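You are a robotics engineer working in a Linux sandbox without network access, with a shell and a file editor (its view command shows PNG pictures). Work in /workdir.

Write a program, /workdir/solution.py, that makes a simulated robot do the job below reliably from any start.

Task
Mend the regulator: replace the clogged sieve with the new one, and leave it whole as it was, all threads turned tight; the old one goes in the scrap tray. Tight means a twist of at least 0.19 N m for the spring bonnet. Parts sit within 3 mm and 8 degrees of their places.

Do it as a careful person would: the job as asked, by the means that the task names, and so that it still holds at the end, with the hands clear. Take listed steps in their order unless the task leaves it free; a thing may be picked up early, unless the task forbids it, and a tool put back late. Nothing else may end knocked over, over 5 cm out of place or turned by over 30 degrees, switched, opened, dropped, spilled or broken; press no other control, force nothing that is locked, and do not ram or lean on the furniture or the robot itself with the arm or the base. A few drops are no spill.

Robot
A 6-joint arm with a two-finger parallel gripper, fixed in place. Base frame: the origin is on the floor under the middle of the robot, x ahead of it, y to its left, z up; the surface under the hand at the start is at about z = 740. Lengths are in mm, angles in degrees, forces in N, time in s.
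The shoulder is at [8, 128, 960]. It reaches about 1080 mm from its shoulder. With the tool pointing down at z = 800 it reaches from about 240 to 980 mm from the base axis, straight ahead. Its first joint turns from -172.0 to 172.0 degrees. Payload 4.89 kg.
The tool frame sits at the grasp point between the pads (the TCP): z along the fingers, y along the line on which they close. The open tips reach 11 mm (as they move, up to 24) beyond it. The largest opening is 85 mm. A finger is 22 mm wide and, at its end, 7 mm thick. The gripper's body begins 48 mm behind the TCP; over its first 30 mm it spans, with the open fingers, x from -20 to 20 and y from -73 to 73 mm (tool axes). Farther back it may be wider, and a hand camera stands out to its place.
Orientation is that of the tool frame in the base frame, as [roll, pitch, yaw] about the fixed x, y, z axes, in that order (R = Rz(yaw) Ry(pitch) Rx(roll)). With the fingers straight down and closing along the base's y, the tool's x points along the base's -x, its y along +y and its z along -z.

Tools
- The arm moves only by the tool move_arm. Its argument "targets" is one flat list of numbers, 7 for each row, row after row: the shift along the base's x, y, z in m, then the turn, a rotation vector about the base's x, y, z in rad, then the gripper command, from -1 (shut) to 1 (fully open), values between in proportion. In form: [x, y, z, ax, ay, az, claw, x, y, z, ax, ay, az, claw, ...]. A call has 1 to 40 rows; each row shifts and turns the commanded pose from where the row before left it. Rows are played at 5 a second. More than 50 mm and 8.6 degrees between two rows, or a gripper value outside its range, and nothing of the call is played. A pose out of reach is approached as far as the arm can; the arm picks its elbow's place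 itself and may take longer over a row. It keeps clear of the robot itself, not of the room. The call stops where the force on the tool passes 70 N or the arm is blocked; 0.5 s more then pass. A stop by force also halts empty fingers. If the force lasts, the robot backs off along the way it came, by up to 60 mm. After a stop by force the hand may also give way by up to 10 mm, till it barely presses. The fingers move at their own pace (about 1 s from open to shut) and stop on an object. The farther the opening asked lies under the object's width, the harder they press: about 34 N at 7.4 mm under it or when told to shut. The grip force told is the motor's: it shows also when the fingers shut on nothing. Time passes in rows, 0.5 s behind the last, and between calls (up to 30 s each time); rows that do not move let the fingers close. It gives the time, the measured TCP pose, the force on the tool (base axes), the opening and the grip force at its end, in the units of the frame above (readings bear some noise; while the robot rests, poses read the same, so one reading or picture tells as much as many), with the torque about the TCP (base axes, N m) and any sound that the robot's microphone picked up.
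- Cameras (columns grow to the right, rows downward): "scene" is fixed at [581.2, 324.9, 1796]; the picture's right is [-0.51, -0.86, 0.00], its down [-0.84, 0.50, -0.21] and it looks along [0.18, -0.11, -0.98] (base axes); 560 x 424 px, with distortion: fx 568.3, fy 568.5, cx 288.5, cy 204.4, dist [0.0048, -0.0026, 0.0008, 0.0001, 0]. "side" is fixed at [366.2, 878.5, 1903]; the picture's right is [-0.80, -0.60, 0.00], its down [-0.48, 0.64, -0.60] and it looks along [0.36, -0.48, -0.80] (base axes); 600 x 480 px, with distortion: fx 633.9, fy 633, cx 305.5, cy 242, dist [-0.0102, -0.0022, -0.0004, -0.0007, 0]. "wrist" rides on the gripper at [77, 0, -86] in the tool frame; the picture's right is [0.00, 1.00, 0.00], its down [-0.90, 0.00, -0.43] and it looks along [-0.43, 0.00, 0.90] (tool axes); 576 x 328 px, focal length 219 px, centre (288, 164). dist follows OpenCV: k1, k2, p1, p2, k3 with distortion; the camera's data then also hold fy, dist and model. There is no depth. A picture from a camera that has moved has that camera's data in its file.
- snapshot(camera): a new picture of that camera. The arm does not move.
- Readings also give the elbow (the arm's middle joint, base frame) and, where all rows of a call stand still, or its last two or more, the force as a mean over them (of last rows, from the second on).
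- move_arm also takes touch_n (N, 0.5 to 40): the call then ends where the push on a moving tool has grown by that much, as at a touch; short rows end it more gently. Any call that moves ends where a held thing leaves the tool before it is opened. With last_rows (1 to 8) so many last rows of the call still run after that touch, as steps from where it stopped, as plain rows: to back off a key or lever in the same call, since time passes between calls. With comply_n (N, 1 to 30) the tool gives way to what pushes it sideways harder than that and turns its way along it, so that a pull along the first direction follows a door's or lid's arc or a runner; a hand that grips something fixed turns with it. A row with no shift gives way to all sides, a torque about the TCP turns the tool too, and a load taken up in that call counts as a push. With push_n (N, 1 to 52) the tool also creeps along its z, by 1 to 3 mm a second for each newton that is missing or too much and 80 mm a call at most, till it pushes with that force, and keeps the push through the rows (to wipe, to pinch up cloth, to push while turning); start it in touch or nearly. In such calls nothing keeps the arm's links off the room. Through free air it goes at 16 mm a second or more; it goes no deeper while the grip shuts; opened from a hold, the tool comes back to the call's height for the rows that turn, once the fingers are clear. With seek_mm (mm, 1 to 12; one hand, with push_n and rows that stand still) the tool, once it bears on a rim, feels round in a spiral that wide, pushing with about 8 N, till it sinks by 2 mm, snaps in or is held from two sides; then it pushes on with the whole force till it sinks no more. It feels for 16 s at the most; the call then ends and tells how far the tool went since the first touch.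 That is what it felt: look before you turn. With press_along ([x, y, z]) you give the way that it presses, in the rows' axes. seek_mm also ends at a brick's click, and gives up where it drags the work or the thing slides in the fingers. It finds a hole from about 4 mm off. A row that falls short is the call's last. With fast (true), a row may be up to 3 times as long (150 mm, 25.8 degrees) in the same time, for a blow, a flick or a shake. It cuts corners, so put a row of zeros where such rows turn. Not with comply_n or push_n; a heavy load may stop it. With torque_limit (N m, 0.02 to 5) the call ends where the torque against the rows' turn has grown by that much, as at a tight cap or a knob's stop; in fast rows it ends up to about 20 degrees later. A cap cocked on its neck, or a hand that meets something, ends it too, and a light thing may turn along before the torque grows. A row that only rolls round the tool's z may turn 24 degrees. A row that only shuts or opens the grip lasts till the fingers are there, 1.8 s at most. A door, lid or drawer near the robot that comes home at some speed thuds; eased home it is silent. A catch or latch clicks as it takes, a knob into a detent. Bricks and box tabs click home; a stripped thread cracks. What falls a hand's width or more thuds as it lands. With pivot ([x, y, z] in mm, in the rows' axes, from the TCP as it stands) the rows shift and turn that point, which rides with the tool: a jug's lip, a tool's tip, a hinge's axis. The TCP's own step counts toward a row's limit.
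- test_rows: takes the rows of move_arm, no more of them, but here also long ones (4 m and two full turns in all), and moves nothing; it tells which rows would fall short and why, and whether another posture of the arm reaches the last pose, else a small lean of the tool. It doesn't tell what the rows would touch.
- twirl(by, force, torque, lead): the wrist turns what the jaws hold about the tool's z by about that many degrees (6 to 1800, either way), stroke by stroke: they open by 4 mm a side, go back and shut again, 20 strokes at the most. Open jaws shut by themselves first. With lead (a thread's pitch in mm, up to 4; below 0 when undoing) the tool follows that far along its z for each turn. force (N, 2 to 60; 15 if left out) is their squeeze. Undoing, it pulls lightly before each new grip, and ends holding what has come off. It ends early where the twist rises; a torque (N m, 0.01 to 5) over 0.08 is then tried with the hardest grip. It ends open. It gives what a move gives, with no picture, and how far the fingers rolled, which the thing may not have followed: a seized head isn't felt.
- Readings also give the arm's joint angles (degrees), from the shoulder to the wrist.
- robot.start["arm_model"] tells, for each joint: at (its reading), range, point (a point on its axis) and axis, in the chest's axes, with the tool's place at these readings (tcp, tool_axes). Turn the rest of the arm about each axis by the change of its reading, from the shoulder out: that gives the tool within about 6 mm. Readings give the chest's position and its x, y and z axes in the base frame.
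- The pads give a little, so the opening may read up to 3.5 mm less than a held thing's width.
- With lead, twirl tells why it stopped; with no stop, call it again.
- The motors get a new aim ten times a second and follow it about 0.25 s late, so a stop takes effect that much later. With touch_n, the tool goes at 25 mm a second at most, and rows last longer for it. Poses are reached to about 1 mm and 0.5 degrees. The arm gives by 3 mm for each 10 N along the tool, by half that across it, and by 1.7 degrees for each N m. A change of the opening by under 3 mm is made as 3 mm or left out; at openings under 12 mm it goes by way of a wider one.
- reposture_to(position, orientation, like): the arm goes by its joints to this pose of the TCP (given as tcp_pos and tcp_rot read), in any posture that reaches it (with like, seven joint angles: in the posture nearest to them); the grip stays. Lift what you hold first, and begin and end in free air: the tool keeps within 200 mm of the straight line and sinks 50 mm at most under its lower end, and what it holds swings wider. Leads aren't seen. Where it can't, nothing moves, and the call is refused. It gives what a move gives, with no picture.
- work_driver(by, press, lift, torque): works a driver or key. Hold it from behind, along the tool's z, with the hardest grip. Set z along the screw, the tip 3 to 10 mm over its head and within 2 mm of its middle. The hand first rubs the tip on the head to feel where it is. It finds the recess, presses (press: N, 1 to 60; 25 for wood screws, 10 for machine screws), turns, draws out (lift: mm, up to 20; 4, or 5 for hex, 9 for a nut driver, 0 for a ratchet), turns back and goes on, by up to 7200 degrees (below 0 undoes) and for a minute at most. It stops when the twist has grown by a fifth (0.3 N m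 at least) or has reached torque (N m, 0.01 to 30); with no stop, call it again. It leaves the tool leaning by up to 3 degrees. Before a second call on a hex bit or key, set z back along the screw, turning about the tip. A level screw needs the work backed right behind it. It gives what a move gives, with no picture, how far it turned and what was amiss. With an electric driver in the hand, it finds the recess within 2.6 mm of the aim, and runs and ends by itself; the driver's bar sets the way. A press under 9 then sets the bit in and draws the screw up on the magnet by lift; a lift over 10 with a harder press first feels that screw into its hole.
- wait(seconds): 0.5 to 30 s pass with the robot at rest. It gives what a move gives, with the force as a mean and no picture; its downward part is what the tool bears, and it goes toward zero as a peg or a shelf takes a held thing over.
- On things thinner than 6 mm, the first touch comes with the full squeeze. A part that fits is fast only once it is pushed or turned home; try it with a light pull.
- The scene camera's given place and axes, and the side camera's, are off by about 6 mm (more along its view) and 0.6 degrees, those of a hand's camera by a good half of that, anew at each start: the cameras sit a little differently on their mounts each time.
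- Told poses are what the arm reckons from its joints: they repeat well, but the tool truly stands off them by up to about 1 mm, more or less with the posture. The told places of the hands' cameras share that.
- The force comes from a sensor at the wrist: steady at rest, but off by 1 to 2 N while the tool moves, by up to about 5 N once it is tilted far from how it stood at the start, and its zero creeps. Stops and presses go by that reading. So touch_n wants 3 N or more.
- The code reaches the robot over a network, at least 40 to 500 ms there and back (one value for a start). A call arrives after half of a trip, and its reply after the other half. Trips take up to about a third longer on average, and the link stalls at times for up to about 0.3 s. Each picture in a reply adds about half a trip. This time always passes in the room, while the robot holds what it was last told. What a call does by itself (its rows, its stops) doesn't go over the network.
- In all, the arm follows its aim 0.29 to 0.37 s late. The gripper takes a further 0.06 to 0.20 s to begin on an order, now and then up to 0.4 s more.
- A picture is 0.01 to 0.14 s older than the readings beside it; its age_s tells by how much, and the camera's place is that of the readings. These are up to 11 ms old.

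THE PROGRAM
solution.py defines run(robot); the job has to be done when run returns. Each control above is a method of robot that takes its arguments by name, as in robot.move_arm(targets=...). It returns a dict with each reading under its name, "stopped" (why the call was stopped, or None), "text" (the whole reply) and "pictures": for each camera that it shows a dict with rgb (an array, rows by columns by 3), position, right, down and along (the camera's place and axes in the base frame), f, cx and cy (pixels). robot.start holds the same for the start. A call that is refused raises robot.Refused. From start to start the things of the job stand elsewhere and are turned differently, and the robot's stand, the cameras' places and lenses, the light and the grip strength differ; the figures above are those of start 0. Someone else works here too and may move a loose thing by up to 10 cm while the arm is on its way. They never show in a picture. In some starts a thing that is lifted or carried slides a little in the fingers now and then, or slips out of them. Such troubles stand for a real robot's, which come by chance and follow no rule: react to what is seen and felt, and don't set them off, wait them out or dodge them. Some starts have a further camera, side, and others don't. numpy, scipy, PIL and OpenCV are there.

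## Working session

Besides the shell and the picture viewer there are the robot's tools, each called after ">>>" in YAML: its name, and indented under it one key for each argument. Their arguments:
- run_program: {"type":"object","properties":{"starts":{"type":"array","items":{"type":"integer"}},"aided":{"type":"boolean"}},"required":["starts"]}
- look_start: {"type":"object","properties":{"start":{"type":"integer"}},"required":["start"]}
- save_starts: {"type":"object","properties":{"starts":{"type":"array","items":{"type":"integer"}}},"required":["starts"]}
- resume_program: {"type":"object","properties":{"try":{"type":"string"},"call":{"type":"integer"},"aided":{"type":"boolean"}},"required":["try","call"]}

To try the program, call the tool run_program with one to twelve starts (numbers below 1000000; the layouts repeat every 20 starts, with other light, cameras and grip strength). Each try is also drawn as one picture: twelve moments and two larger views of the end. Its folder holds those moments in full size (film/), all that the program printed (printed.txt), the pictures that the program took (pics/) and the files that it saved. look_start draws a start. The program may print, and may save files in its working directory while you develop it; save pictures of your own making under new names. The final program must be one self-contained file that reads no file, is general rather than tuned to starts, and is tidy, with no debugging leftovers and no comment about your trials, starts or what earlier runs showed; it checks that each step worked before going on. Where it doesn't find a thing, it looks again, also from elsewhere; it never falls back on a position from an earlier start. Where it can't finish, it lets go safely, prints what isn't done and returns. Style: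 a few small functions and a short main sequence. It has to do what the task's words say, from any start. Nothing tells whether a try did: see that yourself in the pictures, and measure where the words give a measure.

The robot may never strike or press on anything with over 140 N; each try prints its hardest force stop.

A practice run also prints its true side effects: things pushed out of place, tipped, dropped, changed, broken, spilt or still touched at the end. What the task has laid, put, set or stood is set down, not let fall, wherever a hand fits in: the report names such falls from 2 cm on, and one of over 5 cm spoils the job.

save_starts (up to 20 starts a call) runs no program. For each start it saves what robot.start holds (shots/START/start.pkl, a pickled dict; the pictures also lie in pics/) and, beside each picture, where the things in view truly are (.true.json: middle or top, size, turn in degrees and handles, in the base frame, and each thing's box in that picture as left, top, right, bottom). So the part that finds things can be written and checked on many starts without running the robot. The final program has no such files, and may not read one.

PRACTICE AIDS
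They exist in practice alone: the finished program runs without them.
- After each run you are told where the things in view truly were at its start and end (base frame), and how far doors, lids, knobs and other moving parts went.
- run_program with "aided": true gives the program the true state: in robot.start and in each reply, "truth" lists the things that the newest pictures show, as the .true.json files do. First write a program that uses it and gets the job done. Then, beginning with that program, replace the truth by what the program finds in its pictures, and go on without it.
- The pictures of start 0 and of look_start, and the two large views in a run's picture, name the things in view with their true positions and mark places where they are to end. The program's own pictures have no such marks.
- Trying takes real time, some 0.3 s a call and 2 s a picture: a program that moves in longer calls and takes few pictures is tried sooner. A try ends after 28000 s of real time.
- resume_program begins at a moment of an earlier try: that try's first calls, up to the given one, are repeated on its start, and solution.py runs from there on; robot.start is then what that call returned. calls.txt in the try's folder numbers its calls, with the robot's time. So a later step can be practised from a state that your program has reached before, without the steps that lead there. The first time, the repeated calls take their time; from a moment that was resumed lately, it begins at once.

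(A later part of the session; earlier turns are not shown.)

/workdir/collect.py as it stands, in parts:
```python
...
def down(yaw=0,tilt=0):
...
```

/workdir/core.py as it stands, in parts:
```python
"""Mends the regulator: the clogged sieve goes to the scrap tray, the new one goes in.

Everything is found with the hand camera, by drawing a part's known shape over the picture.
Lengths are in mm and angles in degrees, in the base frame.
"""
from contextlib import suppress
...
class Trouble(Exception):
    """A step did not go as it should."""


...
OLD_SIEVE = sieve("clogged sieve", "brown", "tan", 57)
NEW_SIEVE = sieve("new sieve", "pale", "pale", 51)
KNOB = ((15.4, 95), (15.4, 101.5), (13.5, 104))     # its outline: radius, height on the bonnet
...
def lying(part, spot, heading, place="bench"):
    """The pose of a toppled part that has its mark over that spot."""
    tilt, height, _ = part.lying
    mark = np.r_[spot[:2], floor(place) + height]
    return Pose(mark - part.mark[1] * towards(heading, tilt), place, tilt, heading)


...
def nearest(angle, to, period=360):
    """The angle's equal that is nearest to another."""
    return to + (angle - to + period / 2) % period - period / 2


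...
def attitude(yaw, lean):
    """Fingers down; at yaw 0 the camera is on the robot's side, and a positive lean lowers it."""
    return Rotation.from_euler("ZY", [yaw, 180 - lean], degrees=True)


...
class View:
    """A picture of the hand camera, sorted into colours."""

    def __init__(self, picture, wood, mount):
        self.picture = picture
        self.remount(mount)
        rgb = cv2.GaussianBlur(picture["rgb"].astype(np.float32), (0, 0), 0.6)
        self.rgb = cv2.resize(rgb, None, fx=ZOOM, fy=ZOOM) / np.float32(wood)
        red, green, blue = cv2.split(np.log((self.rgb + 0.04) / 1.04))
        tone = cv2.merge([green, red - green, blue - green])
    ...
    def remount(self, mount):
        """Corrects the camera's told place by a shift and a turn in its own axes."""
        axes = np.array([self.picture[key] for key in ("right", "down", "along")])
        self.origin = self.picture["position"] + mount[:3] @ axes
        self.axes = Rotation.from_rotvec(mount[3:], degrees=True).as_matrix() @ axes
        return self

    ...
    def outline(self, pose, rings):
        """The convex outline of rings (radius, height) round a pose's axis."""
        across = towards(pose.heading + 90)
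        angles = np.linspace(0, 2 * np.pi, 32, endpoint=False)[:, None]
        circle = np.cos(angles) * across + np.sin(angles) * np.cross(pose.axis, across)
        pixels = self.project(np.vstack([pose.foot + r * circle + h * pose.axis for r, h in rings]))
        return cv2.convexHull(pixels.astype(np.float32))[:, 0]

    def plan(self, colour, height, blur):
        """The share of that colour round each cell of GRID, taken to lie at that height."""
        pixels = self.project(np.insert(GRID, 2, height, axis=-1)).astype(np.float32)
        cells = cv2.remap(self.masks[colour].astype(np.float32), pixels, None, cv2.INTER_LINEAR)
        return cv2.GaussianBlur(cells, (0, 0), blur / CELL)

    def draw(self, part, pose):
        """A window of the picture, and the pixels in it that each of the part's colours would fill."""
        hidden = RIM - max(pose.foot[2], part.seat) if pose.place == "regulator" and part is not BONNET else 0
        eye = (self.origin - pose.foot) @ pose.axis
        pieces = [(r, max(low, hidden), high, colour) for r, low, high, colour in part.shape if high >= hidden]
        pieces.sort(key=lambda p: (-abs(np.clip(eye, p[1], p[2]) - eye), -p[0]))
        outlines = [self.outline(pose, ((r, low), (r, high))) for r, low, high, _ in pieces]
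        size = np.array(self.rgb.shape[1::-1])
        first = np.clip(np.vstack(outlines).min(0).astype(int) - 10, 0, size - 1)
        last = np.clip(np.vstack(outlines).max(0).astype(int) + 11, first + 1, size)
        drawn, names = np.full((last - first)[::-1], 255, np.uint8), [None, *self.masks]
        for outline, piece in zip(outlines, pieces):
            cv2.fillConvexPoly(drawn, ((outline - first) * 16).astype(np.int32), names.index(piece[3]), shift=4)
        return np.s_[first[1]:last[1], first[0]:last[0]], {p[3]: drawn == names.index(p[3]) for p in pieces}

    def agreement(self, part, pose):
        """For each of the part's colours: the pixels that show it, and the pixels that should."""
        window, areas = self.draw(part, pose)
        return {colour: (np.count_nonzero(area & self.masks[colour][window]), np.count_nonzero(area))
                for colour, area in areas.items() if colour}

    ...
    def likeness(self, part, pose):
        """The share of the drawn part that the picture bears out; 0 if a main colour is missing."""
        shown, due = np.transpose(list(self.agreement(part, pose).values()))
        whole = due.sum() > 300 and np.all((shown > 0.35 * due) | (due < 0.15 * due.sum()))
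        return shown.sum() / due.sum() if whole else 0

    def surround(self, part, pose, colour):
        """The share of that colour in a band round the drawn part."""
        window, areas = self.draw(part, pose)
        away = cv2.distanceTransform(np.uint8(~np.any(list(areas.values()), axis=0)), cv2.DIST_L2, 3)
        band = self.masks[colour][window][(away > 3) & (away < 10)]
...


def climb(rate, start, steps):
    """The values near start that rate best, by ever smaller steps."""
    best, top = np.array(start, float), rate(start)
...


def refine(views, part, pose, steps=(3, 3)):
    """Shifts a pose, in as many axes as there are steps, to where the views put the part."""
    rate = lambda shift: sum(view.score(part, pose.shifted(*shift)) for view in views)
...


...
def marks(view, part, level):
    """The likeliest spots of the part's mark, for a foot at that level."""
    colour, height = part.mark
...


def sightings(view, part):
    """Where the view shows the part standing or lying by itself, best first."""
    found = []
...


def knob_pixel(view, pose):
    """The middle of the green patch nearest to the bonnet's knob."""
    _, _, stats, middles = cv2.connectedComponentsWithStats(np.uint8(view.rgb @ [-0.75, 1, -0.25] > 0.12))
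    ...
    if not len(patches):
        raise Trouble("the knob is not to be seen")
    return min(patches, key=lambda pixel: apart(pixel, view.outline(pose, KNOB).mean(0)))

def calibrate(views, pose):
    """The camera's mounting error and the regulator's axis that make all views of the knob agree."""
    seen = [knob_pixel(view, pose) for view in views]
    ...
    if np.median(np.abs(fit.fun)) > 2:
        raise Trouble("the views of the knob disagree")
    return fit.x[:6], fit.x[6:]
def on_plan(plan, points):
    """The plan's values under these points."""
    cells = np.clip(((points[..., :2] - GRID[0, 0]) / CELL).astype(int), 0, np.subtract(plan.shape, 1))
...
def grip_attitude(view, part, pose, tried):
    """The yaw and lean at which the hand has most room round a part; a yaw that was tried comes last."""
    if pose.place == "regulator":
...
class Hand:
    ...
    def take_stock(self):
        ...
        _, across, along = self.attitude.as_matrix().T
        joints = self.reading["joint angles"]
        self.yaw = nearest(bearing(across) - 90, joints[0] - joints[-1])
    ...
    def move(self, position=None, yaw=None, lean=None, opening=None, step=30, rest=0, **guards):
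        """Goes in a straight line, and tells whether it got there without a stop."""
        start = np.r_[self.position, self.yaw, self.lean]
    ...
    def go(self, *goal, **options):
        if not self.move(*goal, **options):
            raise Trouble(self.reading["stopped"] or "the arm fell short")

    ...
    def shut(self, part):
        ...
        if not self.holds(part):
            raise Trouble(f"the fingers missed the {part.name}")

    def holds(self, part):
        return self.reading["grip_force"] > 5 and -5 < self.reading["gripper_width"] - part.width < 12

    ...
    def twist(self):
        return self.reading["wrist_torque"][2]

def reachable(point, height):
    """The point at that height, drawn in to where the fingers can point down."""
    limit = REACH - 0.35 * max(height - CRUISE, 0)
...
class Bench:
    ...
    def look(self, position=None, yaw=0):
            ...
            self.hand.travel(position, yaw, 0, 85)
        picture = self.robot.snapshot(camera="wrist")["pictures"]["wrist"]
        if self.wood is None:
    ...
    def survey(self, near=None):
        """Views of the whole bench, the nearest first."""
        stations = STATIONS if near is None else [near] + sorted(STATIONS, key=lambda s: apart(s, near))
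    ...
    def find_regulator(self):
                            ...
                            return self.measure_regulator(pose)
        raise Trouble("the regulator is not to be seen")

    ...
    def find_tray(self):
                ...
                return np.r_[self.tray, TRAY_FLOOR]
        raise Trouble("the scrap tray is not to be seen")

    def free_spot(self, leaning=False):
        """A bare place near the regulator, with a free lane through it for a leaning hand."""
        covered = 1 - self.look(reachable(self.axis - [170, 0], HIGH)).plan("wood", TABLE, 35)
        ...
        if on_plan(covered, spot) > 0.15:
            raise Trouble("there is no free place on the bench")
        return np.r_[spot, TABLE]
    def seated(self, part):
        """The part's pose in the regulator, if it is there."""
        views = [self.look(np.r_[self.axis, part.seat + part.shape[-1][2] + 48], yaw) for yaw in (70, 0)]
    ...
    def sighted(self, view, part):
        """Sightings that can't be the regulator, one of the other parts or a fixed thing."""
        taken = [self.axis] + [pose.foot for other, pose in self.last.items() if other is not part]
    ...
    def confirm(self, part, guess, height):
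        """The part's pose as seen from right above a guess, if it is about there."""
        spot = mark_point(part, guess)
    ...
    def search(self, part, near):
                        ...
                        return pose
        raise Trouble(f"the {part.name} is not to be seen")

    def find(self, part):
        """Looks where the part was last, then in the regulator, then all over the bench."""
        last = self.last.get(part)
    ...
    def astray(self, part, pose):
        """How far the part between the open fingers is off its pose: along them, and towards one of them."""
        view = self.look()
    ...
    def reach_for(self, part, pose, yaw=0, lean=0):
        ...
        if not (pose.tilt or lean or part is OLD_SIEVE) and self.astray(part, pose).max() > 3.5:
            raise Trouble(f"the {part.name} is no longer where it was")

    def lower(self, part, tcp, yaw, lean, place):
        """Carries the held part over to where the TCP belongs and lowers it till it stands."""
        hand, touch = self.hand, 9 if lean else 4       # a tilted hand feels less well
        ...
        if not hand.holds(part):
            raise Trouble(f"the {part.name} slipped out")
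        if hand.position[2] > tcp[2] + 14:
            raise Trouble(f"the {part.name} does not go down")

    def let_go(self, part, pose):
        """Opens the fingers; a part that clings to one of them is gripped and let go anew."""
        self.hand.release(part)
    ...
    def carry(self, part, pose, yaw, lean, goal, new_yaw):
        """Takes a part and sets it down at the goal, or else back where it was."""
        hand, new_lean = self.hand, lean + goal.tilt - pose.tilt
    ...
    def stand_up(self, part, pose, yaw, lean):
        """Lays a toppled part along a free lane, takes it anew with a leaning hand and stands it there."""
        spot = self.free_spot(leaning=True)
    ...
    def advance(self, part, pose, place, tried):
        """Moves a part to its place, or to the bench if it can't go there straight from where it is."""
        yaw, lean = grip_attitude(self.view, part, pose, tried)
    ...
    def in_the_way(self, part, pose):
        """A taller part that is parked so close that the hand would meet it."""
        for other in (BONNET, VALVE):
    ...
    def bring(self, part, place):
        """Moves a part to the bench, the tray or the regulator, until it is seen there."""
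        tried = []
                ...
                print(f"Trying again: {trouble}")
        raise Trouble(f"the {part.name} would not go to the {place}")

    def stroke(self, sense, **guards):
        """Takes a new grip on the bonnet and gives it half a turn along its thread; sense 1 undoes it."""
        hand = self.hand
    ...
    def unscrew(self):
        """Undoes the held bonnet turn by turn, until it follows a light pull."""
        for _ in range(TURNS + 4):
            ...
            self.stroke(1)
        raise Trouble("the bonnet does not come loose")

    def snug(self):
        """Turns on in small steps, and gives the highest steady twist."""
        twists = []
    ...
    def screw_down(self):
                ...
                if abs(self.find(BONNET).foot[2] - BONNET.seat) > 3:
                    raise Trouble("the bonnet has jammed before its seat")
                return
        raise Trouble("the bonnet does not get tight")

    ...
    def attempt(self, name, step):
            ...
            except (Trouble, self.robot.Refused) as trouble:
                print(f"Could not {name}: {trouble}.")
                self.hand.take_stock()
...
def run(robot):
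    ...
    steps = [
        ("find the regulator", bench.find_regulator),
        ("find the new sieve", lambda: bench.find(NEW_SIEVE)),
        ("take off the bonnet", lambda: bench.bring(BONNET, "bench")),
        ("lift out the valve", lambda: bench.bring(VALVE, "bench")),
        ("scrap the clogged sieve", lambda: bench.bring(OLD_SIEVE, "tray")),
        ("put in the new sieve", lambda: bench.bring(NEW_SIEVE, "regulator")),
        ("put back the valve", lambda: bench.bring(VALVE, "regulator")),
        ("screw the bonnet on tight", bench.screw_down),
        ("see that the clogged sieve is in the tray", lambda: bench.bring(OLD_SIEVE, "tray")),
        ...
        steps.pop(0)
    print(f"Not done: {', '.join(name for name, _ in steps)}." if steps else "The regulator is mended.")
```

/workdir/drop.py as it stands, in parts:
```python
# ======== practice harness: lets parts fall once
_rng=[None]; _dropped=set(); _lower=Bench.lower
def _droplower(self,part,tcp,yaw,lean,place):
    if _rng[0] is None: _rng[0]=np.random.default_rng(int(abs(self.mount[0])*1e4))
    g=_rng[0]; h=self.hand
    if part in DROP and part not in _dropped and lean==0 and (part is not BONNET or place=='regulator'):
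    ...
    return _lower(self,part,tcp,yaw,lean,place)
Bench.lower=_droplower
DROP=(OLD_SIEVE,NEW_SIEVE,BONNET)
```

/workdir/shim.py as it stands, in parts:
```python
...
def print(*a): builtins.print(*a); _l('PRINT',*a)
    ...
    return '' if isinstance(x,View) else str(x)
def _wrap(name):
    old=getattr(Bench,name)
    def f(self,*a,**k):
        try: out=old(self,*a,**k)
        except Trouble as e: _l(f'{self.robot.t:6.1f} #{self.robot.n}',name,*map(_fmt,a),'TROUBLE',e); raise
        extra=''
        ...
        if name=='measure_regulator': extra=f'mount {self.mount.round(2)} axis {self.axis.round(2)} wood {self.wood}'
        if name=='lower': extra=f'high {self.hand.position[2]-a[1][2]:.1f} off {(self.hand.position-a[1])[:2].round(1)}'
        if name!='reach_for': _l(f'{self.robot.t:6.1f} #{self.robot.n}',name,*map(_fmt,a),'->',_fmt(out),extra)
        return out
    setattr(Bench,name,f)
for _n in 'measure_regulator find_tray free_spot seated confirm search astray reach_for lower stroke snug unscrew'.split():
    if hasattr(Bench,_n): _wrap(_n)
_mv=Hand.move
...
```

```bash
cd /workdir; cat > final.py <<'E'
"""Mends the regulator: the clogged sieve goes to the scrap tray, the new one goes in.

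Everything is found with the hand camera, by drawing a part's known shape over the picture.
Lengths are in mm and angles in degrees, in the base frame.
"""
from contextlib import suppress
from dataclasses import dataclass

import cv2
import numpy as np
from scipy.optimize import least_squares
from scipy.spatial.transform import Rotation

TABLE = 740.0
TRAY_FLOOR = TABLE + 4
RIM = TABLE + 85                # top of the regulator's open body
CRUISE = TABLE + 220            # the empty hand clears the whole regulator
HIGH = TABLE + 360              # ... and everything else on the bench
REACH = 900                     # with the fingers straight down, at CRUISE
LEAN, FAR_LEAN = 30, 50         # of the hand, for a part that lies or is beyond REACH
LANE = 80                       # a leaning hand sets down with its wrist this far round from the place's bearing
PITCH, TURNS = 2.0, 3           # of the bonnet's thread
TIGHT, TIGHT_AIM = 0.27, 0.33   # N m, well over the 0.19 asked
TRIES = 7                       # grips to get a part to its place
UP = np.array([0.0, 0.0, 1.0])

ZOOM = 2                        # pictures are enlarged by this much
CELL = 4                        # of the plan of the bench
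GRID = np.mgrid[250:1150:CELL, -500:1100:CELL].transpose(1, 2, 0).astype(float)
STATIONS = [(r * np.cos(a), r * np.sin(a)) for a in np.radians([25, 50, 0, -25]) for r in (760, 520)]
SPECK = cv2.getStructuringElement(cv2.MORPH_ELLIPSE, (17, 17))     # of scale on the clogged sieve

# Bounds on the logarithms of green, red / green and blue / green, relative to the bench's wood.
WOOD = [((-0.75, -0.09, -0.2), (0.4, 0.11, 0.11))]
RED = [((-9, 0.52, -0.15), (9, 9, 0.6)), ((-9, 0.15, 0.2), (9, 9, 0.6))]
BROWN = [((-2.6, 0.09, -0.7), (0, 0.9, 0.2))]
COLOURS = {
    "wood": WOOD, "red": RED, "brown": BROWN, "ground": WOOD + RED, "tan": WOOD + BROWN,
    "green": [((-9, -9, -9), (9, -0.35, 0.25))],
    "brass": [((-9, -0.2, -9), (9, 0.5, -0.35)), ((0.15, -0.33, -9), (9, -0.03, 0.14))],
    "pale": [((-1.5, -0.33, 0.14), (9, 0.04, 0.6))],
    "dark": [((-9, -0.3, -0.35), (-0.7, 0.5, 0.55))],
}


class Trouble(Exception):
    """A step did not go as it should."""


# ---------------------------------------------------------------- parts and poses

@dataclass(frozen=True)
class Part:
    name: str
    shape: tuple                # coaxial cylinders: radius, from and to (above the foot), colour if plain
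    mark: tuple                 # what gives it away from afar: colour, height above the foot
    width: float                # where the fingers take it
    grip: float                 # TCP above the foot
    seat: float                 # the foot's height in the regulator
    carry: float                # TCP height at which it clears the other parts
    lying: tuple = None         # when toppled: tilt, the mark's height over the bench, where to take it
    reversible: bool = False


def sieve(name, colour, rim, grip):
    shape = ((17.3, 1, 45, colour), (17.3, 45, 45, rim), (13.5, 1, 1, "shade"), (13.5, 45, 45, "shade"))
    return Part(name, shape, (colour, 30), 35, grip, TABLE + 52, TABLE + 190, (90, 17.5, 23), True)


BONNET = Part("bonnet", ((27, 2, 43, "dark"), (17, 43, 93, "dark"), (15.2, 93, 101, "green")),
              ("green", 99), 35, 73, TABLE + 73, TABLE + 250, (104, 15.5, 68))
# The cartridge is handled with the slip ring, the spring and the spring plate riding on it.
VALVE = Part("valve", ((13, 6, 37, "dark"), (20.5, 37, 45, "dark"), (20.25, 45, 53, "pale"),
                       (13, 53, 53, None), (9, 53, 90, None), (12, 90, 97, "brass")),
             ("pale", 53), 41, 51, TABLE + 60, TABLE + 190)
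OLD_SIEVE = sieve("clogged sieve", "brown", "tan", 57)
NEW_SIEVE = sieve("new sieve", "pale", "pale", 51)
KNOB = ((15.4, 95), (15.4, 101.5), (13.5, 104))     # its outline: radius, height on the bonnet


@dataclass
class Pose:
    foot: np.ndarray
    place: str = "bench"        # or "tray" or "regulator"
    tilt: float = 0.0
    heading: float = 0.0

    @property
    def axis(self):
        return towards(self.heading, self.tilt)

    def shifted(self, x=0.0, y=0.0, z=0.0):
        return Pose(self.foot + [x, y, z], self.place, self.tilt, self.heading)


def lying(part, spot, heading, place="bench"):
    """The pose of a toppled part that has its mark over that spot."""
    tilt, height, _ = part.lying
    mark = np.r_[spot[:2], floor(place) + height]
    return Pose(mark - part.mark[1] * towards(heading, tilt), place, tilt, heading)


def floor(place):
    return TRAY_FLOOR if place == "tray" else TABLE


def mark_point(part, pose):
    return pose.foot + part.mark[1] * pose.axis


def grip_point(part, pose):
    return pose.foot + (part.lying[2] if pose.tilt else part.grip) * pose.axis


def towards(heading, tilt=90):
    """The unit vector with that heading and that tilt from the upright."""
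    heading, tilt = np.radians([heading, tilt])
    return np.array([np.sin(tilt) * np.cos(heading), np.sin(tilt) * np.sin(heading), np.cos(tilt)])


def bearing(point):
    return np.degrees(np.arctan2(point[1], point[0]))


def apart(a, b=(0, 0)):
    return np.hypot(a[0] - b[0], a[1] - b[1])


def nearest(angle, to, period=360):
    """The angle's equal that is nearest to another."""
    return to + (angle - to + period / 2) % period - period / 2


# ---------------------------------------------------------------- pictures

class View:
    """A picture of the hand camera, sorted into colours."""

    def __init__(self, picture, wood, mount):
        self.picture = picture
        self.remount(mount)
        rgb = cv2.GaussianBlur(picture["rgb"].astype(np.float32), (0, 0), 0.6)
        self.rgb = cv2.resize(rgb, None, fx=ZOOM, fy=ZOOM) / np.float32(wood)
        red, green, blue = cv2.split(np.log((self.rgb + 0.04) / 1.04))
        tone = cv2.merge([green, red - green, blue - green])
        self.masks = {name: np.any([cv2.inRange(tone, *bounds) for bounds in boxes], axis=0)
                      for name, boxes in COLOURS.items()}
        self.masks["shade"] = red < np.maximum(-0.7, cv2.dilate(red, np.ones((41, 41))) - 0.5)
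        self.masks["brown"] = cv2.morphologyEx(np.uint8(self.masks["brown"]), cv2.MORPH_CLOSE, SPECK) > 0

    def remount(self, mount):
        """Corrects the camera's told place by a shift and a turn in its own axes."""
        axes = np.array([self.picture[key] for key in ("right", "down", "along")])
        self.origin = self.picture["position"] + mount[:3] @ axes
        self.axes = Rotation.from_rotvec(mount[3:], degrees=True).as_matrix() @ axes
        return self

    def project(self, points):
        local = (points - self.origin) @ self.axes.T
        pixels = local[..., :2] / np.maximum(local[..., 2:], 10) * self.picture["f"]
        return (pixels + [self.picture["cx"], self.picture["cy"]] + 0.5) * ZOOM - 0.5

    def outline(self, pose, rings):
        """The convex outline of rings (radius, height) round a pose's axis."""
        across = towards(pose.heading + 90)
        angles = np.linspace(0, 2 * np.pi, 32, endpoint=False)[:, None]
        circle = np.cos(angles) * across + np.sin(angles) * np.cross(pose.axis, across)
        pixels = self.project(np.vstack([pose.foot + r * circle + h * pose.axis for r, h in rings]))
        return cv2.convexHull(pixels.astype(np.float32))[:, 0]

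    def plan(self, colour, height, blur):
        """The share of that colour round each cell of GRID, taken to lie at that height."""
        pixels = self.project(np.insert(GRID, 2, height, axis=-1)).astype(np.float32)
        cells = cv2.remap(self.masks[colour].astype(np.float32), pixels, None, cv2.INTER_LINEAR)
        return cv2.GaussianBlur(cells, (0, 0), blur / CELL)

    def draw(self, part, pose):
        """A window of the picture, and the pixels in it that each of the part's colours would fill."""
        sunk = pose.place == "regulator" and part is not BONNET
        hidden = RIM - max(pose.foot[2], part.seat) if sunk else 0
        eye = (self.origin - pose.foot) @ pose.axis
        pieces = [(r, max(low, hidden), high, colour) for r, low, high, colour in part.shape if high >= hidden]
        pieces.sort(key=lambda piece: (-abs(np.clip(eye, *piece[1:3]) - eye), -piece[0]))   # farthest first
        outlines = [self.outline(pose, ((r, low), (r, high))) for r, low, high, _ in pieces]
        size = np.array(self.rgb.shape[1::-1])
        first = np.clip(np.vstack(outlines).min(0).astype(int) - 10, 0, size - 1)
        last = np.clip(np.vstack(outlines).max(0).astype(int) + 11, first + 1, size)
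        drawn, names = np.full((last - first)[::-1], 255, np.uint8), [None, *self.masks]
        for outline, (*_, colour) in zip(outlines, pieces):
            cv2.fillConvexPoly(drawn, ((outline - first) * 16).astype(np.int32), names.index(colour), shift=4)
        window = np.s_[first[1]:last[1], first[0]:last[0]]
        return window, {colour: drawn == names.index(colour) for *_, colour in pieces}

    def agreement(self, part, pose):
        """For each of the part's colours: the pixels that show it, and the pixels that should."""
        window, areas = self.draw(part, pose)
        return {colour: (np.count_nonzero(area & self.masks[colour][window]), np.count_nonzero(area))
                for colour, area in areas.items() if colour}

    def score(self, part, pose):
        """The pixels that bear the drawn part out, less those that don't."""
        return sum(2 * shown - due for shown, due in self.agreement(part, pose).values())

    def likeness(self, part, pose):
        """The share of the drawn part that the picture bears out; 0 if a main colour is missing."""
        shown, due = np.transpose(list(self.agreement(part, pose).values()))
        whole = due.sum() > 300 and np.all((shown > 0.35 * due) | (due < 0.15 * due.sum()))
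        return shown.sum() / due.sum() if whole else 0

    def surround(self, part, pose, colour):
        """The share of that colour in a band round the drawn part."""
        window, areas = self.draw(part, pose)
        away = cv2.distanceTransform(np.uint8(~np.any(list(areas.values()), axis=0)), cv2.DIST_L2, 3)
        band = self.masks[colour][window][(away > 3) & (away < 10)]
        return band.sum() / max(band.size, 1)


def on_plan(plan, points):
    """The plan's values under these points."""
    cells = np.clip(((points[..., :2] - GRID[0, 0]) / CELL).astype(int), 0, np.subtract(plan.shape, 1))
    return plan[cells[..., 0], cells[..., 1]]


def climb(rate, start, steps):
    """The values near start that rate best, by ever smaller steps."""
    best, top = np.array(start, float), rate(start)
    for scale in 0.5 ** np.arange(6):
        for _ in range(10):
            tries = [best + sign * scale * step for step in np.diag(steps) for sign in (-1, 1)]
            rates = [rate(values) for values in tries]
            if max(rates) <= top:
                break
            best, top = tries[np.argmax(rates)], max(rates)
    return best


def refine(views, part, pose, steps):
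    """Shifts a pose, in as many axes as there are steps, to where the views put the part."""
    def rate(shift):
        return sum(view.score(part, pose.shifted(*shift)) for view in views)
    return pose.shifted(*climb(rate, np.zeros(len(steps)), steps))


def toppled(view, part, spot):
    """The lying pose that best explains a mark which, on a standing part, would be over that spot."""
    def rate(values):
        return view.score(part, lying(part, values, values[2]))
    ray = np.r_[spot, TABLE + part.mark[1]] - view.origin
    x, y, _ = view.origin + ray * (TABLE + part.lying[1] - view.origin[2]) / ray[2]
    best = climb(rate, max(([x, y, heading] for heading in range(0, 360, 20)), key=rate), (4, 4, 10))
    return lying(part, best, best[2])


def marks(view, part, level):
    """The likeliest spots of the part's mark, for a foot at that level."""
    colour, height = part.mark
    spots = view.plan(colour, level + height, 12) * view.plan("ground", level + height, 35) ** 3
    cells = np.argwhere((spots == cv2.dilate(spots, np.ones((9, 9)))) & (spots > 0.01))
    return [GRID[tuple(cell)] for cell in sorted(cells, key=lambda cell: -spots[tuple(cell)])[:8]]


def sightings(view, part):
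    """Where the view shows the part standing or lying by itself, best first."""
    found = []
    for spot in marks(view, part, TABLE):
        poses = [refine([view], part, Pose(np.r_[spot, TABLE]), (8, 8))]
        if part.lying:
            poses.append(toppled(view, part, spot))
        pose = max(poses, key=lambda pose: view.likeness(part, pose) * view.surround(part, pose, "ground"))
        likeness, ground = view.likeness(part, pose), view.surround(part, pose, "ground")
        if likeness > 0.65 and ground > 0.45:
            if view.surround(part, pose, "red") > ground / 2:
                pose = Pose(pose.foot + (TRAY_FLOOR - TABLE) * UP, "tray", pose.tilt, pose.heading)
            found.append((likeness * ground, pose))
    return [pose for _, pose in sorted(found, key=lambda sighting: -sighting[0])]


def tray_middle(view):
    """The middle of a broad red patch, if the view has one."""
    red = view.plan("red", TRAY_FLOOR + 15, 30)
    return GRID[red > red.max() - 0.1].mean(0) if red.max() > 0.65 else None


def knob_pixel(view, pose):
    """The middle of the green patch nearest to the bonnet's knob."""
    _, _, stats, middles = cv2.connectedComponentsWithStats(np.uint8(view.rgb @ [-0.75, 1, -0.25] > 0.12))
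    patches = middles[1:][stats[1:, cv2.CC_STAT_AREA] > 500]
    if not len(patches):
        raise Trouble("the knob is not to be seen")
    return min(patches, key=lambda pixel: apart(pixel, view.outline(pose, KNOB).mean(0)))


def calibrate(views, pose):
    """The camera's mounting error and the regulator's axis that make all views of the knob agree."""
    seen = [knob_pixel(view, pose) for view in views]

    def misfit(values):
        knob = Pose(np.r_[values[6:], BONNET.seat])
        drawn = [cv2.moments(view.remount(values[:6]).outline(knob, KNOB)) for view in views]
        pixels = np.array([(m["m10"] / m["m00"], m["m01"] / m["m00"]) for m in drawn]) - seen
        return np.r_[pixels.ravel() / 0.6, values[:3] / 3, values[3:6] / 0.35]

    def slopes(values):
        return np.array([misfit(values + step) - misfit(values - step) for step in np.eye(8) / 20]).T * 10

    fit = least_squares(misfit, np.r_[np.zeros(6), pose.foot[:2]], slopes, loss="soft_l1", f_scale=2)
    if np.median(np.abs(fit.fun)) > 2:
        raise Trouble("the views of the knob disagree")
    return fit.x[:6], fit.x[6:]


# ---------------------------------------------------------------- the hand

def attitude(yaw, lean):
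    """Fingers down; at yaw 0 the camera is on the robot's side, and a positive lean lowers it."""
    return Rotation.from_euler("ZY", [yaw, 180 - lean], degrees=True)


def reachable(point, height):
    """The point at that height, drawn in to where the fingers can point down."""
    limit = REACH - 0.35 * max(height - CRUISE, 0)
    return np.r_[np.multiply(point[:2], min(1, limit / apart(point))), height]


class Hand:
    """Keeps track of the tool's pose and turns goals into rows."""

    def __init__(self, robot):
        self.robot, self.reading, self.opening = robot, robot.start, 85.0
        self.take_stock()

    def take_stock(self):
        """Takes the pose from the last reading."""
        self.position = np.array(self.reading["tcp_pos"], float)
        self.attitude = Rotation.from_euler("xyz", self.reading["tcp_rot"], degrees=True)
        _, across, along = self.attitude.as_matrix().T
        joints = self.reading["joint angles"]
        self.yaw = nearest(bearing(across) - 90, joints[0] - joints[-1])
        self.lean = np.degrees(np.arctan2(along @ towards(self.yaw), -along[2]))

    def rows(self, goal, step):
        """The shifts and turns of a straight way to the goal: position, yaw and lean."""
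        start = np.r_[self.position, self.yaw, self.lean]
        shift, turn = np.linalg.norm((goal - start)[:3]), np.linalg.norm((goal - start)[3:])
        rolling = start[4] == goal[4] == 0 and shift < 2
        count = np.ceil(max(shift / step, turn / (20 if rolling else 7.5)))
        rows = []
        for point in np.linspace(start, goal, int(count) + 1):
            turned = attitude(*point[3:])
            rows.append([*(point[:3] - self.position) / 1000, *(turned * self.attitude.inv()).as_rotvec()])
            self.position, self.attitude, (self.yaw, self.lean) = point[:3], turned, point[3:]
        return rows

    def move(self, position=None, yaw=None, lean=None, opening=None, step=30, rest=0, **guards):
        """Goes in a straight line, and tells whether it got there without a stop."""
        goal = np.r_[self.position if position is None else position,
                     self.yaw if yaw is None else yaw, self.lean if lean is None else lean]
        self.opening = opening or self.opening
        rows = [[*row, self.opening / 42.5 - 1] for row in self.rows(goal, step) + [[0] * 6] * rest]
        for first in range(0, len(rows), 40):
            self.reading = self.robot.move_arm(targets=np.ravel(rows[first:first + 40]).tolist(), **guards)
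            if self.reading["stopped"]:
                break
        self.position = np.array(self.reading["tcp_pos"], float)
        if self.reading["stopped"] or np.linalg.norm(self.position - goal[:3]) > 4:
            self.take_stock()
            return False
        return True

    def go(self, *goal, **options):
        """A move that has to get there."""
        if not self.move(*goal, **options):
            raise Trouble(self.reading["stopped"] or "the arm fell short")

    def travel(self, position, yaw, lean, opening):
        """Goes there with empty fingers; rises first and sinks last."""
        self.take_stock()
        top = max(self.position[2], position[2])
        if top > self.position[2] + 10:
            self.go(reachable(self.position, top) if top > CRUISE else np.r_[self.position[:2], top])
        if top > position[2] + 10:
            self.go(reachable(position, top), yaw, lean, opening)
        self.go(position, yaw, lean, opening)

    def shut(self, part):
        self.move(opening=part.width - 9, rest=2)
        if not self.holds(part):
            raise Trouble(f"the fingers missed the {part.name}")

    def holds(self, part):
        return self.reading["grip_force"] > 5 and -5 < self.reading["gripper_width"] - part.width < 12

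    def release(self, part):
        self.move(opening=part.width + 20, rest=1)

    def withdraw(self, part):
        """Lets go, if need be, and rises clear of the parts."""
        if self.opening < part.width:
            self.release(part)
        self.move(np.r_[self.position[:2], max(CRUISE, self.position[2])], step=15)


# ---------------------------------------------------------------- finding things

class Bench:
    """Looks for things, and remembers where they were."""

    def __init__(self, robot):
        self.robot, self.hand = robot, Hand(robot)
        self.wood, self.mount, self.view = None, np.zeros(6), None
        self.axis, self.tray, self.last = None, None, {}
        self.bare = np.zeros(GRID.shape[:2])    # where bench or tray has been seen, so that a part could fall there

    def look(self, position=None, yaw=0):
        if position is not None:
            self.hand.travel(position, yaw, 0, 85)
        picture = self.robot.snapshot(camera="wrist")["pictures"]["wrist"]
        if self.wood is None:
            self.wood = np.median(picture["rgb"][:130, 100:-100], axis=(0, 1))
        self.view = View(picture, self.wood, self.mount)
        if self.hand.position[2] > CRUISE + 50:
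            self.bare = np.maximum(self.bare, self.view.plan("ground", TABLE, 8))
        return self.view

    def look_over(self, point, height):
        out = bearing(point)
        return self.look(reachable(point[:2] + 50 * towards(out)[:2], height), out)

    def survey(self, near=None):
        """Views of the whole bench, the nearest first."""
        stations = STATIONS if near is None else [near] + sorted(STATIONS, key=lambda station: apart(station, near))
        return (self.look(reachable(station, HIGH)) for station in stations)

    def find_regulator(self):
        for view in self.survey():
            for spot in marks(view, BONNET, BONNET.seat):
                pose = refine([view], BONNET, Pose(np.r_[spot, BONNET.seat]), (8, 8))
                if view.likeness(BONNET, pose) > 0.75:
                    again = self.look_over(pose.foot, HIGH)
                    pose = refine([again], BONNET, pose, (6, 6))
                    if again.likeness(BONNET, pose) > 0.75:
                        with suppress(Trouble):
                            return self.measure_regulator(pose)
        raise Trouble("the regulator is not to be seen")

    def measure_regulator(self, pose):
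        """Looks at the knob from several sides, which gives the axis in spite of the camera's mounting error."""
        out, views = bearing(pose.foot), []
        for turn, ahead, inward, above in ((0, 0, 30, 225), (-90, 0, 30, 225), (-90, 55, 70, 140), (-90, 0, 0, 132),
                                           (0, 0, 0, 132), (90, 0, 0, 132), (90, 55, 70, 140), (90, 70, 30, 225)):
            position = pose.foot + ahead * towards(out + turn) - inward * towards(out) + above * UP
            views.append(self.look(position, out + turn))
        self.mount, self.axis = calibrate(views, pose)
        self.last = {part: self.seat(part) for part in (BONNET, VALVE, OLD_SIEVE)}

    def seat(self, part):
        return Pose(np.r_[self.axis, part.seat], "regulator")

    def find_tray(self):
        for view in self.survey(self.axis if self.tray is None else self.tray):
            spot = tray_middle(view)
            self.tray = None if spot is None else tray_middle(self.look_over(spot, HIGH))
            if self.tray is not None:
                return np.r_[self.tray, TRAY_FLOOR]
        raise Trouble("the scrap tray is not to be seen")

    def free_spot(self, leaning=False):
        """A bare place near the regulator, with a free lane through it for a leaning hand."""
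        covered = 1 - self.look(reachable(self.axis - [170, 0], HIGH)).plan("wood", TABLE, 35)
        cost = 30 * covered + np.linalg.norm(GRID - self.axis + [100, 0], axis=-1) / 100
        radius = np.linalg.norm(GRID, axis=-1)
        if leaning:
            lane = GRID @ [towards(LANE)[:2], towards(LANE + 90)[:2]] / radius[..., None]
            cost += sum(10 * on_plan(covered, GRID + length * lane) for length in (-80, 80, 160, 240))
        cost[(radius < 480) | (radius > 780)] = np.inf
        spot = GRID[np.unravel_index(cost.argmin(), cost.shape)]
        if on_plan(covered, spot) > 0.15:
            raise Trouble("there is no free place on the bench")
        return np.r_[spot, TABLE]

    def seated(self, part):
        """The part's pose in the regulator, if it is there."""
        views = [self.look(np.r_[self.axis, part.seat + part.shape[-1][2] + 48], yaw) for yaw in (70, 0)]
        pose = refine(views, part, self.seat(part), (1, 1, 4))
        if apart(pose.foot, self.axis) > 4 or min(view.likeness(part, pose) for view in views) < 0.6:
            return None
        return self.seat(part) if part is OLD_SIEVE else pose     # too like the bowl in colour to be measured

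    def sighted(self, view, part):
        """Sightings that can't be the regulator, one of the other parts or a fixed thing."""
        taken = [self.axis] + [pose.foot for other, pose in self.last.items() if other is not part]
        return [pose for pose in sightings(view, part) if all(apart(pose.foot, spot) > 20 for spot in taken)
                and (not pose.tilt or on_plan(self.bare, grip_point(part, pose)) > 0.7)]

    def confirm(self, part, guess, height):
        """The part's pose as seen from right above a guess, if it is about there."""
        spot = mark_point(part, guess)
        poses = self.sighted(self.look_over(spot, height), part)
        return next((pose for pose in poses if apart(mark_point(part, pose), spot) < 45), None)

    def search(self, part, near):
        """Goes over the bench twice, and looks closer at whatever might be the part."""
        for _ in range(2):
            for view in self.survey(near):
                for pose in self.sighted(view, part)[:3]:
                    pose = self.confirm(part, pose, HIGH)
                    pose = pose and self.confirm(part, pose, CRUISE)
                    if pose:
                        return pose
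        raise Trouble(f"the {part.name} is not to be seen")

    def find(self, part):
        """Looks where the part was last, then in the regulator, then all over the bench."""
        last, pose = self.last.get(part), None
        if last and last.place != "regulator":
            pose = self.confirm(part, last, CRUISE)
        if last and not pose:
            pose = self.seated(part)
        self.last[part] = pose or self.search(part, last.foot if last else self.axis)
        return self.last[part]

    def astray(self, part, pose):
        """How far the part between the open fingers is off its pose: along them, and towards one of them."""
        view = self.look()
        seen = refine([view], part, pose, (2, 2))
        shown, due = view.agreement(part, seen)[part.mark[0]]
        if shown <= 0.3 * due:
            return np.full(2, np.inf)
        return np.abs([(seen.foot - pose.foot) @ towards(self.hand.yaw + turn) for turn in (0, 90)])

    def in_the_way(self, part, pose):
        """A taller part that is parked so close that the hand would meet it."""
        for other in (BONNET, VALVE):
            if other is part or pose.place != "bench":
                break
            parked = self.last[other]
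            if parked.place == "bench" and apart(grip_point(other, parked), grip_point(part, pose)) < 75:
                return other
        return None


# ---------------------------------------------------------------- handling parts

def grip_attitude(view, part, pose, tried):
    """The yaw and lean at which the hand has most room round a part; a yaw that was tried comes last."""
    if pose.place == "regulator":
        return (90 if part is BONNET else 0), 0
    middle = mark_point(part, pose)
    out, beyond = bearing(middle), apart(middle) - REACH
    lean = np.clip(beyond / 3.6, LEAN, FAR_LEAN) if beyond > 0 else 0
    best = out if lean or pose.tilt else 0
    if pose.tilt:
        yaws = nearest(pose.heading + np.arange(0, 360, 90 if part.reversible else 180), out)
        yaws = sorted(yaws, key=lambda yaw: abs(yaw - out))[:1 if lean else -1]
    else:
        yaws = best + np.arange(-5, 6) * (15 if not lean else 5 if lean == LEAN else 2)
    covered = 1 - view.plan("wood", TABLE, 8)
    fingers, camera = [(0, y, 0) for y in (-65, -45, 45, 65)], [(77, 0, -86)] if lean else []

    def cost(yaw):
        crowd = on_plan(covered, middle + attitude(yaw, lean).apply(fingers + camera)).sum()
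        return crowd + abs(yaw - best) / 300 + 2 * sum(abs(yaw - other) < 20 for other in tried)
    return min(yaws, key=cost), lean


def reach_for(bench, part, pose, yaw=0, lean=0):
    """Brings the open fingers round a part, and makes sure, where it shows well, that it is still there."""
    along, tcp = attitude(yaw, lean).apply(UP), grip_point(part, pose)
    tcp[2] -= 0 if pose.tilt else lean / 5                              # leaning pads cover less of a standing part
    tcp += along / along[2] * max(0, floor(pose.place) + 29 - tcp[2])   # the tips stay clear of the bench
    bench.hand.travel(np.r_[tcp[:2], CRUISE], yaw, lean, part.width + (30 if pose.tilt else 20))
    bench.hand.go(tcp, step=5, touch_n=10 if lean else 8)
    if not (pose.tilt or lean or part is OLD_SIEVE) and bench.astray(part, pose).max() > 3.5:
        raise Trouble(f"the {part.name} is no longer where it was")


def set_down(hand, part, tcp, yaw, lean, place):
    """Carries the held part over to where the TCP belongs and lowers it till it stands."""
    touch = 9 if lean else 4        # a tilted hand feels less well
    hand.go(np.r_[hand.position[:2], part.carry], step=15)
    hand.go(np.r_[tcp[:2], part.carry], yaw, max(lean, 0), step=25)
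    if lean < 0:
        hand.go(lean=lean)
    if hand.move(tcp + 45 * UP, step=5, touch_n=touch + 2):
        hand.move(tcp - 5 * UP, step=2, touch_n=touch)
    if place == "regulator" and hand.holds(part) and hand.position[2] > tcp[2] + 14:
        hand.move(rest=1, push_n=6, seek_mm=3)
    if not hand.holds(part):
        raise Trouble(f"the {part.name} slipped out")
    if hand.position[2] > tcp[2] + 14:
        raise Trouble(f"the {part.name} does not go down")


def let_go(bench, part, pose):
    """Opens the fingers; a part that clings to one of them is gripped and let go anew."""
    bench.hand.release(part)
    for _ in range(2):
        if bench.astray(part, pose)[1] < 5:
            return
        bench.hand.shut(part)
        bench.hand.release(part)


def carry(bench, part, pose, yaw, lean, goal, new_yaw):
    """Takes a part and sets it down at the goal, or else back where it was."""
    hand, new_lean = bench.hand, lean + goal.tilt - pose.tilt
    turn = attitude(new_yaw, new_lean) * attitude(yaw, lean).inv()
    source, target = (grip_point(part, at) if goal.tilt else at.foot for at in (pose, goal))
    try:
        reach_for(bench, part, pose, yaw, lean)
        hand.shut(part)
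        origin, closing = hand.position, towards(yaw + 90)
        held = source - origin
        held -= (held @ closing) * closing      # the fingers have centred it
        if part is BONNET and pose.place == "regulator":
            unscrew(hand)
        try:
            set_down(hand, part, target - turn.apply(held), new_yaw, new_lean, goal.place)
        except Trouble:
            if hand.holds(part):
                set_down(hand, part, origin, yaw, lean, pose.place)
            raise
        bench.last[part] = goal
        let_go(bench, part, goal)
    finally:
        hand.withdraw(part)


def stand_up(bench, part, pose, yaw, lean):
    """Lays a toppled part along a free lane, takes it anew with a leaning hand and stands it there."""
    spot = bench.free_spot(leaning=True)
    lane = bearing(spot) + LANE
    laid = lying(part, spot, lane + 180)
    new_yaw = nearest(yaw + laid.heading - pose.heading, bearing(spot), 180 if part.reversible else 360)
    carry(bench, part, pose, yaw, lean, laid, new_yaw)
    carry(bench, part, laid, lane, LEAN, Pose(spot), lane)


def advance(bench, part, pose, place, tried):
    """Moves a part to its place, or to the bench if it can't go there straight from where it is."""
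    yaw, lean = grip_attitude(bench.view, part, pose, tried)
    tried.append(yaw)
    if place == "tray":
        spot = bench.find_tray()
        goal = lying(part, spot, pose.heading, place) if pose.tilt else Pose(spot, place)
        carry(bench, part, pose, yaw, lean, goal, yaw)
    elif pose.tilt:
        stand_up(bench, part, pose, yaw, lean)
    elif lean:
        spot = bench.free_spot(leaning=True)
        carry(bench, part, pose, yaw, lean, Pose(spot), bearing(spot) + LANE - 180)
    else:
        goal = bench.seat(part) if place == "regulator" else Pose(bench.free_spot())
        carry(bench, part, pose, yaw, lean, goal, yaw)
    tried.clear()


def bring(bench, part, place):
    """Moves a part to the bench, the tray or the regulator, until it is seen there."""
    tried = []
    for _ in range(TRIES):
        pose = bench.find(part)
        proud = place == "regulator" and pose.foot[2] - part.seat > (14 if part is BONNET else 3)
        if pose.place == place and not proud:
            return
        other = bench.in_the_way(part, pose)
        try:
            if other:
                advance(bench, other, bench.find(other), "bench", [])
            else:
                advance(bench, part, pose, place, tried)
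        except Trouble as trouble:
            print(f"Trying again: {trouble}.")
    raise Trouble(f"the {part.name} would not go to the {place}")


# ---------------------------------------------------------------- the bonnet's thread

def stroke(hand, sense, **guards):
    """Takes a new grip on the bonnet and gives it half a turn along its thread; sense 1 undoes it."""
    hand.release(BONNET)
    hand.move(lean=0)
    hand.move(yaw=-90 * sense)
    hand.shut(BONNET)
    return hand.move(hand.position + sense * PITCH / 2 * UP, 90 * sense, **guards)


def unscrew(hand):
    """Undoes the held bonnet turn by turn, until it follows a light pull."""
    for _ in range(TURNS + 4):
        start = hand.position
        if hand.move(start + 8 * UP, step=1, touch_n=6):
            return
        hand.move(start, step=2)
        stroke(hand, 1)
        stroke(hand, 1)
    raise Trouble("the bonnet does not come loose")


def snug(hand):
    """Turns on in small steps, and gives the highest steady twist."""
    twists = []
    while len(twists) < 10 and max(twists, default=0) < TIGHT_AIM:
        hand.move(yaw=hand.yaw - 3.5, rest=3)
        twists.append(hand.reading["wrist_torque"][2])
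    return max(twists)


def screw_on(bench):
    """Puts the bonnet on, turns it until it is tight and sees that it is home."""
    bring(bench, BONNET, "regulator")
    reach_for(bench, BONNET, bench.last[BONNET])
    for count in range(1, 2 * TURNS + 8):
        stopped = not stroke(bench.hand, -1, torque_limit=0.3)
        if (stopped or count >= 2 * TURNS) and snug(bench.hand) > TIGHT:
            bench.hand.withdraw(BONNET)
            if abs(bench.find(BONNET).foot[2] - BONNET.seat) > 3:
                raise Trouble("the bonnet has jammed before its seat")
            return
    raise Trouble("the bonnet does not get tight")


# ---------------------------------------------------------------- the job

def attempt(bench, name, step):
    """Gives a step two tries, and leaves the hand open and clear where it fails."""
    for _ in range(2):
        try:
            step()
            return True
        except (Trouble, bench.robot.Refused) as trouble:
            print(f"Could not {name}: {trouble}.")
            bench.hand.take_stock()
            bench.hand.withdraw(BONNET)
    return False


def run(robot):
    bench = Bench(robot)
    steps = [
        ("find the regulator", bench.find_regulator),
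        ("find the new sieve", lambda: bench.find(NEW_SIEVE)),
        ("take off the bonnet", lambda: bring(bench, BONNET, "bench")),
        ("lift out the valve", lambda: bring(bench, VALVE, "bench")),
        ("scrap the clogged sieve", lambda: bring(bench, OLD_SIEVE, "tray")),
        ("put in the new sieve", lambda: bring(bench, NEW_SIEVE, "regulator")),
        ("put back the valve", lambda: bring(bench, VALVE, "regulator")),
        ("screw the bonnet on tight", lambda: screw_on(bench)),
        ("see that the clogged sieve is still in the tray", lambda: bring(bench, OLD_SIEVE, "tray")),
    ]
    while steps and attempt(bench, *steps[0]):
        steps.pop(0)
    print(f"Not done: {', '.join(name for name, _ in steps)}." if steps else "The regulator is mended.")
E
cp final.py core.py; awk 'length>120' final.py; wc -l final.py; python3 -m pyflakes final.py 2>&1 | head
python3 - <<'E'
s=open('shim.py').read()
s=s.replace("""def _wrap(name):
    old=getattr(Bench,name)
    def f(self,*a,**k):
        try: out=old(self,*a,**k)
""","""def _wrap(name):
    old=getattr(Bench,name,None) or globals()[name]
    def f(self,*a,**k):
        try: out=old(self,*a,**k)
""")
s=s.replace("if name=='lower': extra=f'high {self.hand.position[2]-a[1][2]:.1f} off {(self.hand.position-a[1])[:2].round(1)}'","if name=='set_down': extra=f'high {self.position[2]-a[1][2]:.1f} off {(self.position-a[1])[:2].round(1)}'")
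s=s.replace("    setattr(Bench,name,f)\n","    if hasattr(Bench,name): setattr(Bench,name,f)\n    else: globals()[name]=f\n")
s=s.replace("reach_for lower stroke","reach_for set_down stroke").replace("    if hasattr(Bench,_n): _wrap(_n)","    _wrap(_n)")
open('shim.py','w').write(s)
s=open('drop.py').read()
s=s.replace("_lower=Bench.lower","_lower=set_down").replace("int(abs(self.mount[0])*1e4)","int(abs(self.position[0]*1e4))").replace("h=self.hand","h=self").replace("Bench.lower=_droplower","set_down=_droplower")
open('drop.py','w').write(s)
E
cat core.py shim.py > solution.py; python3 -c "import solution" && rm -f log.txt
```

```text
753 final.py
python3.13: No module named pyflakes
```

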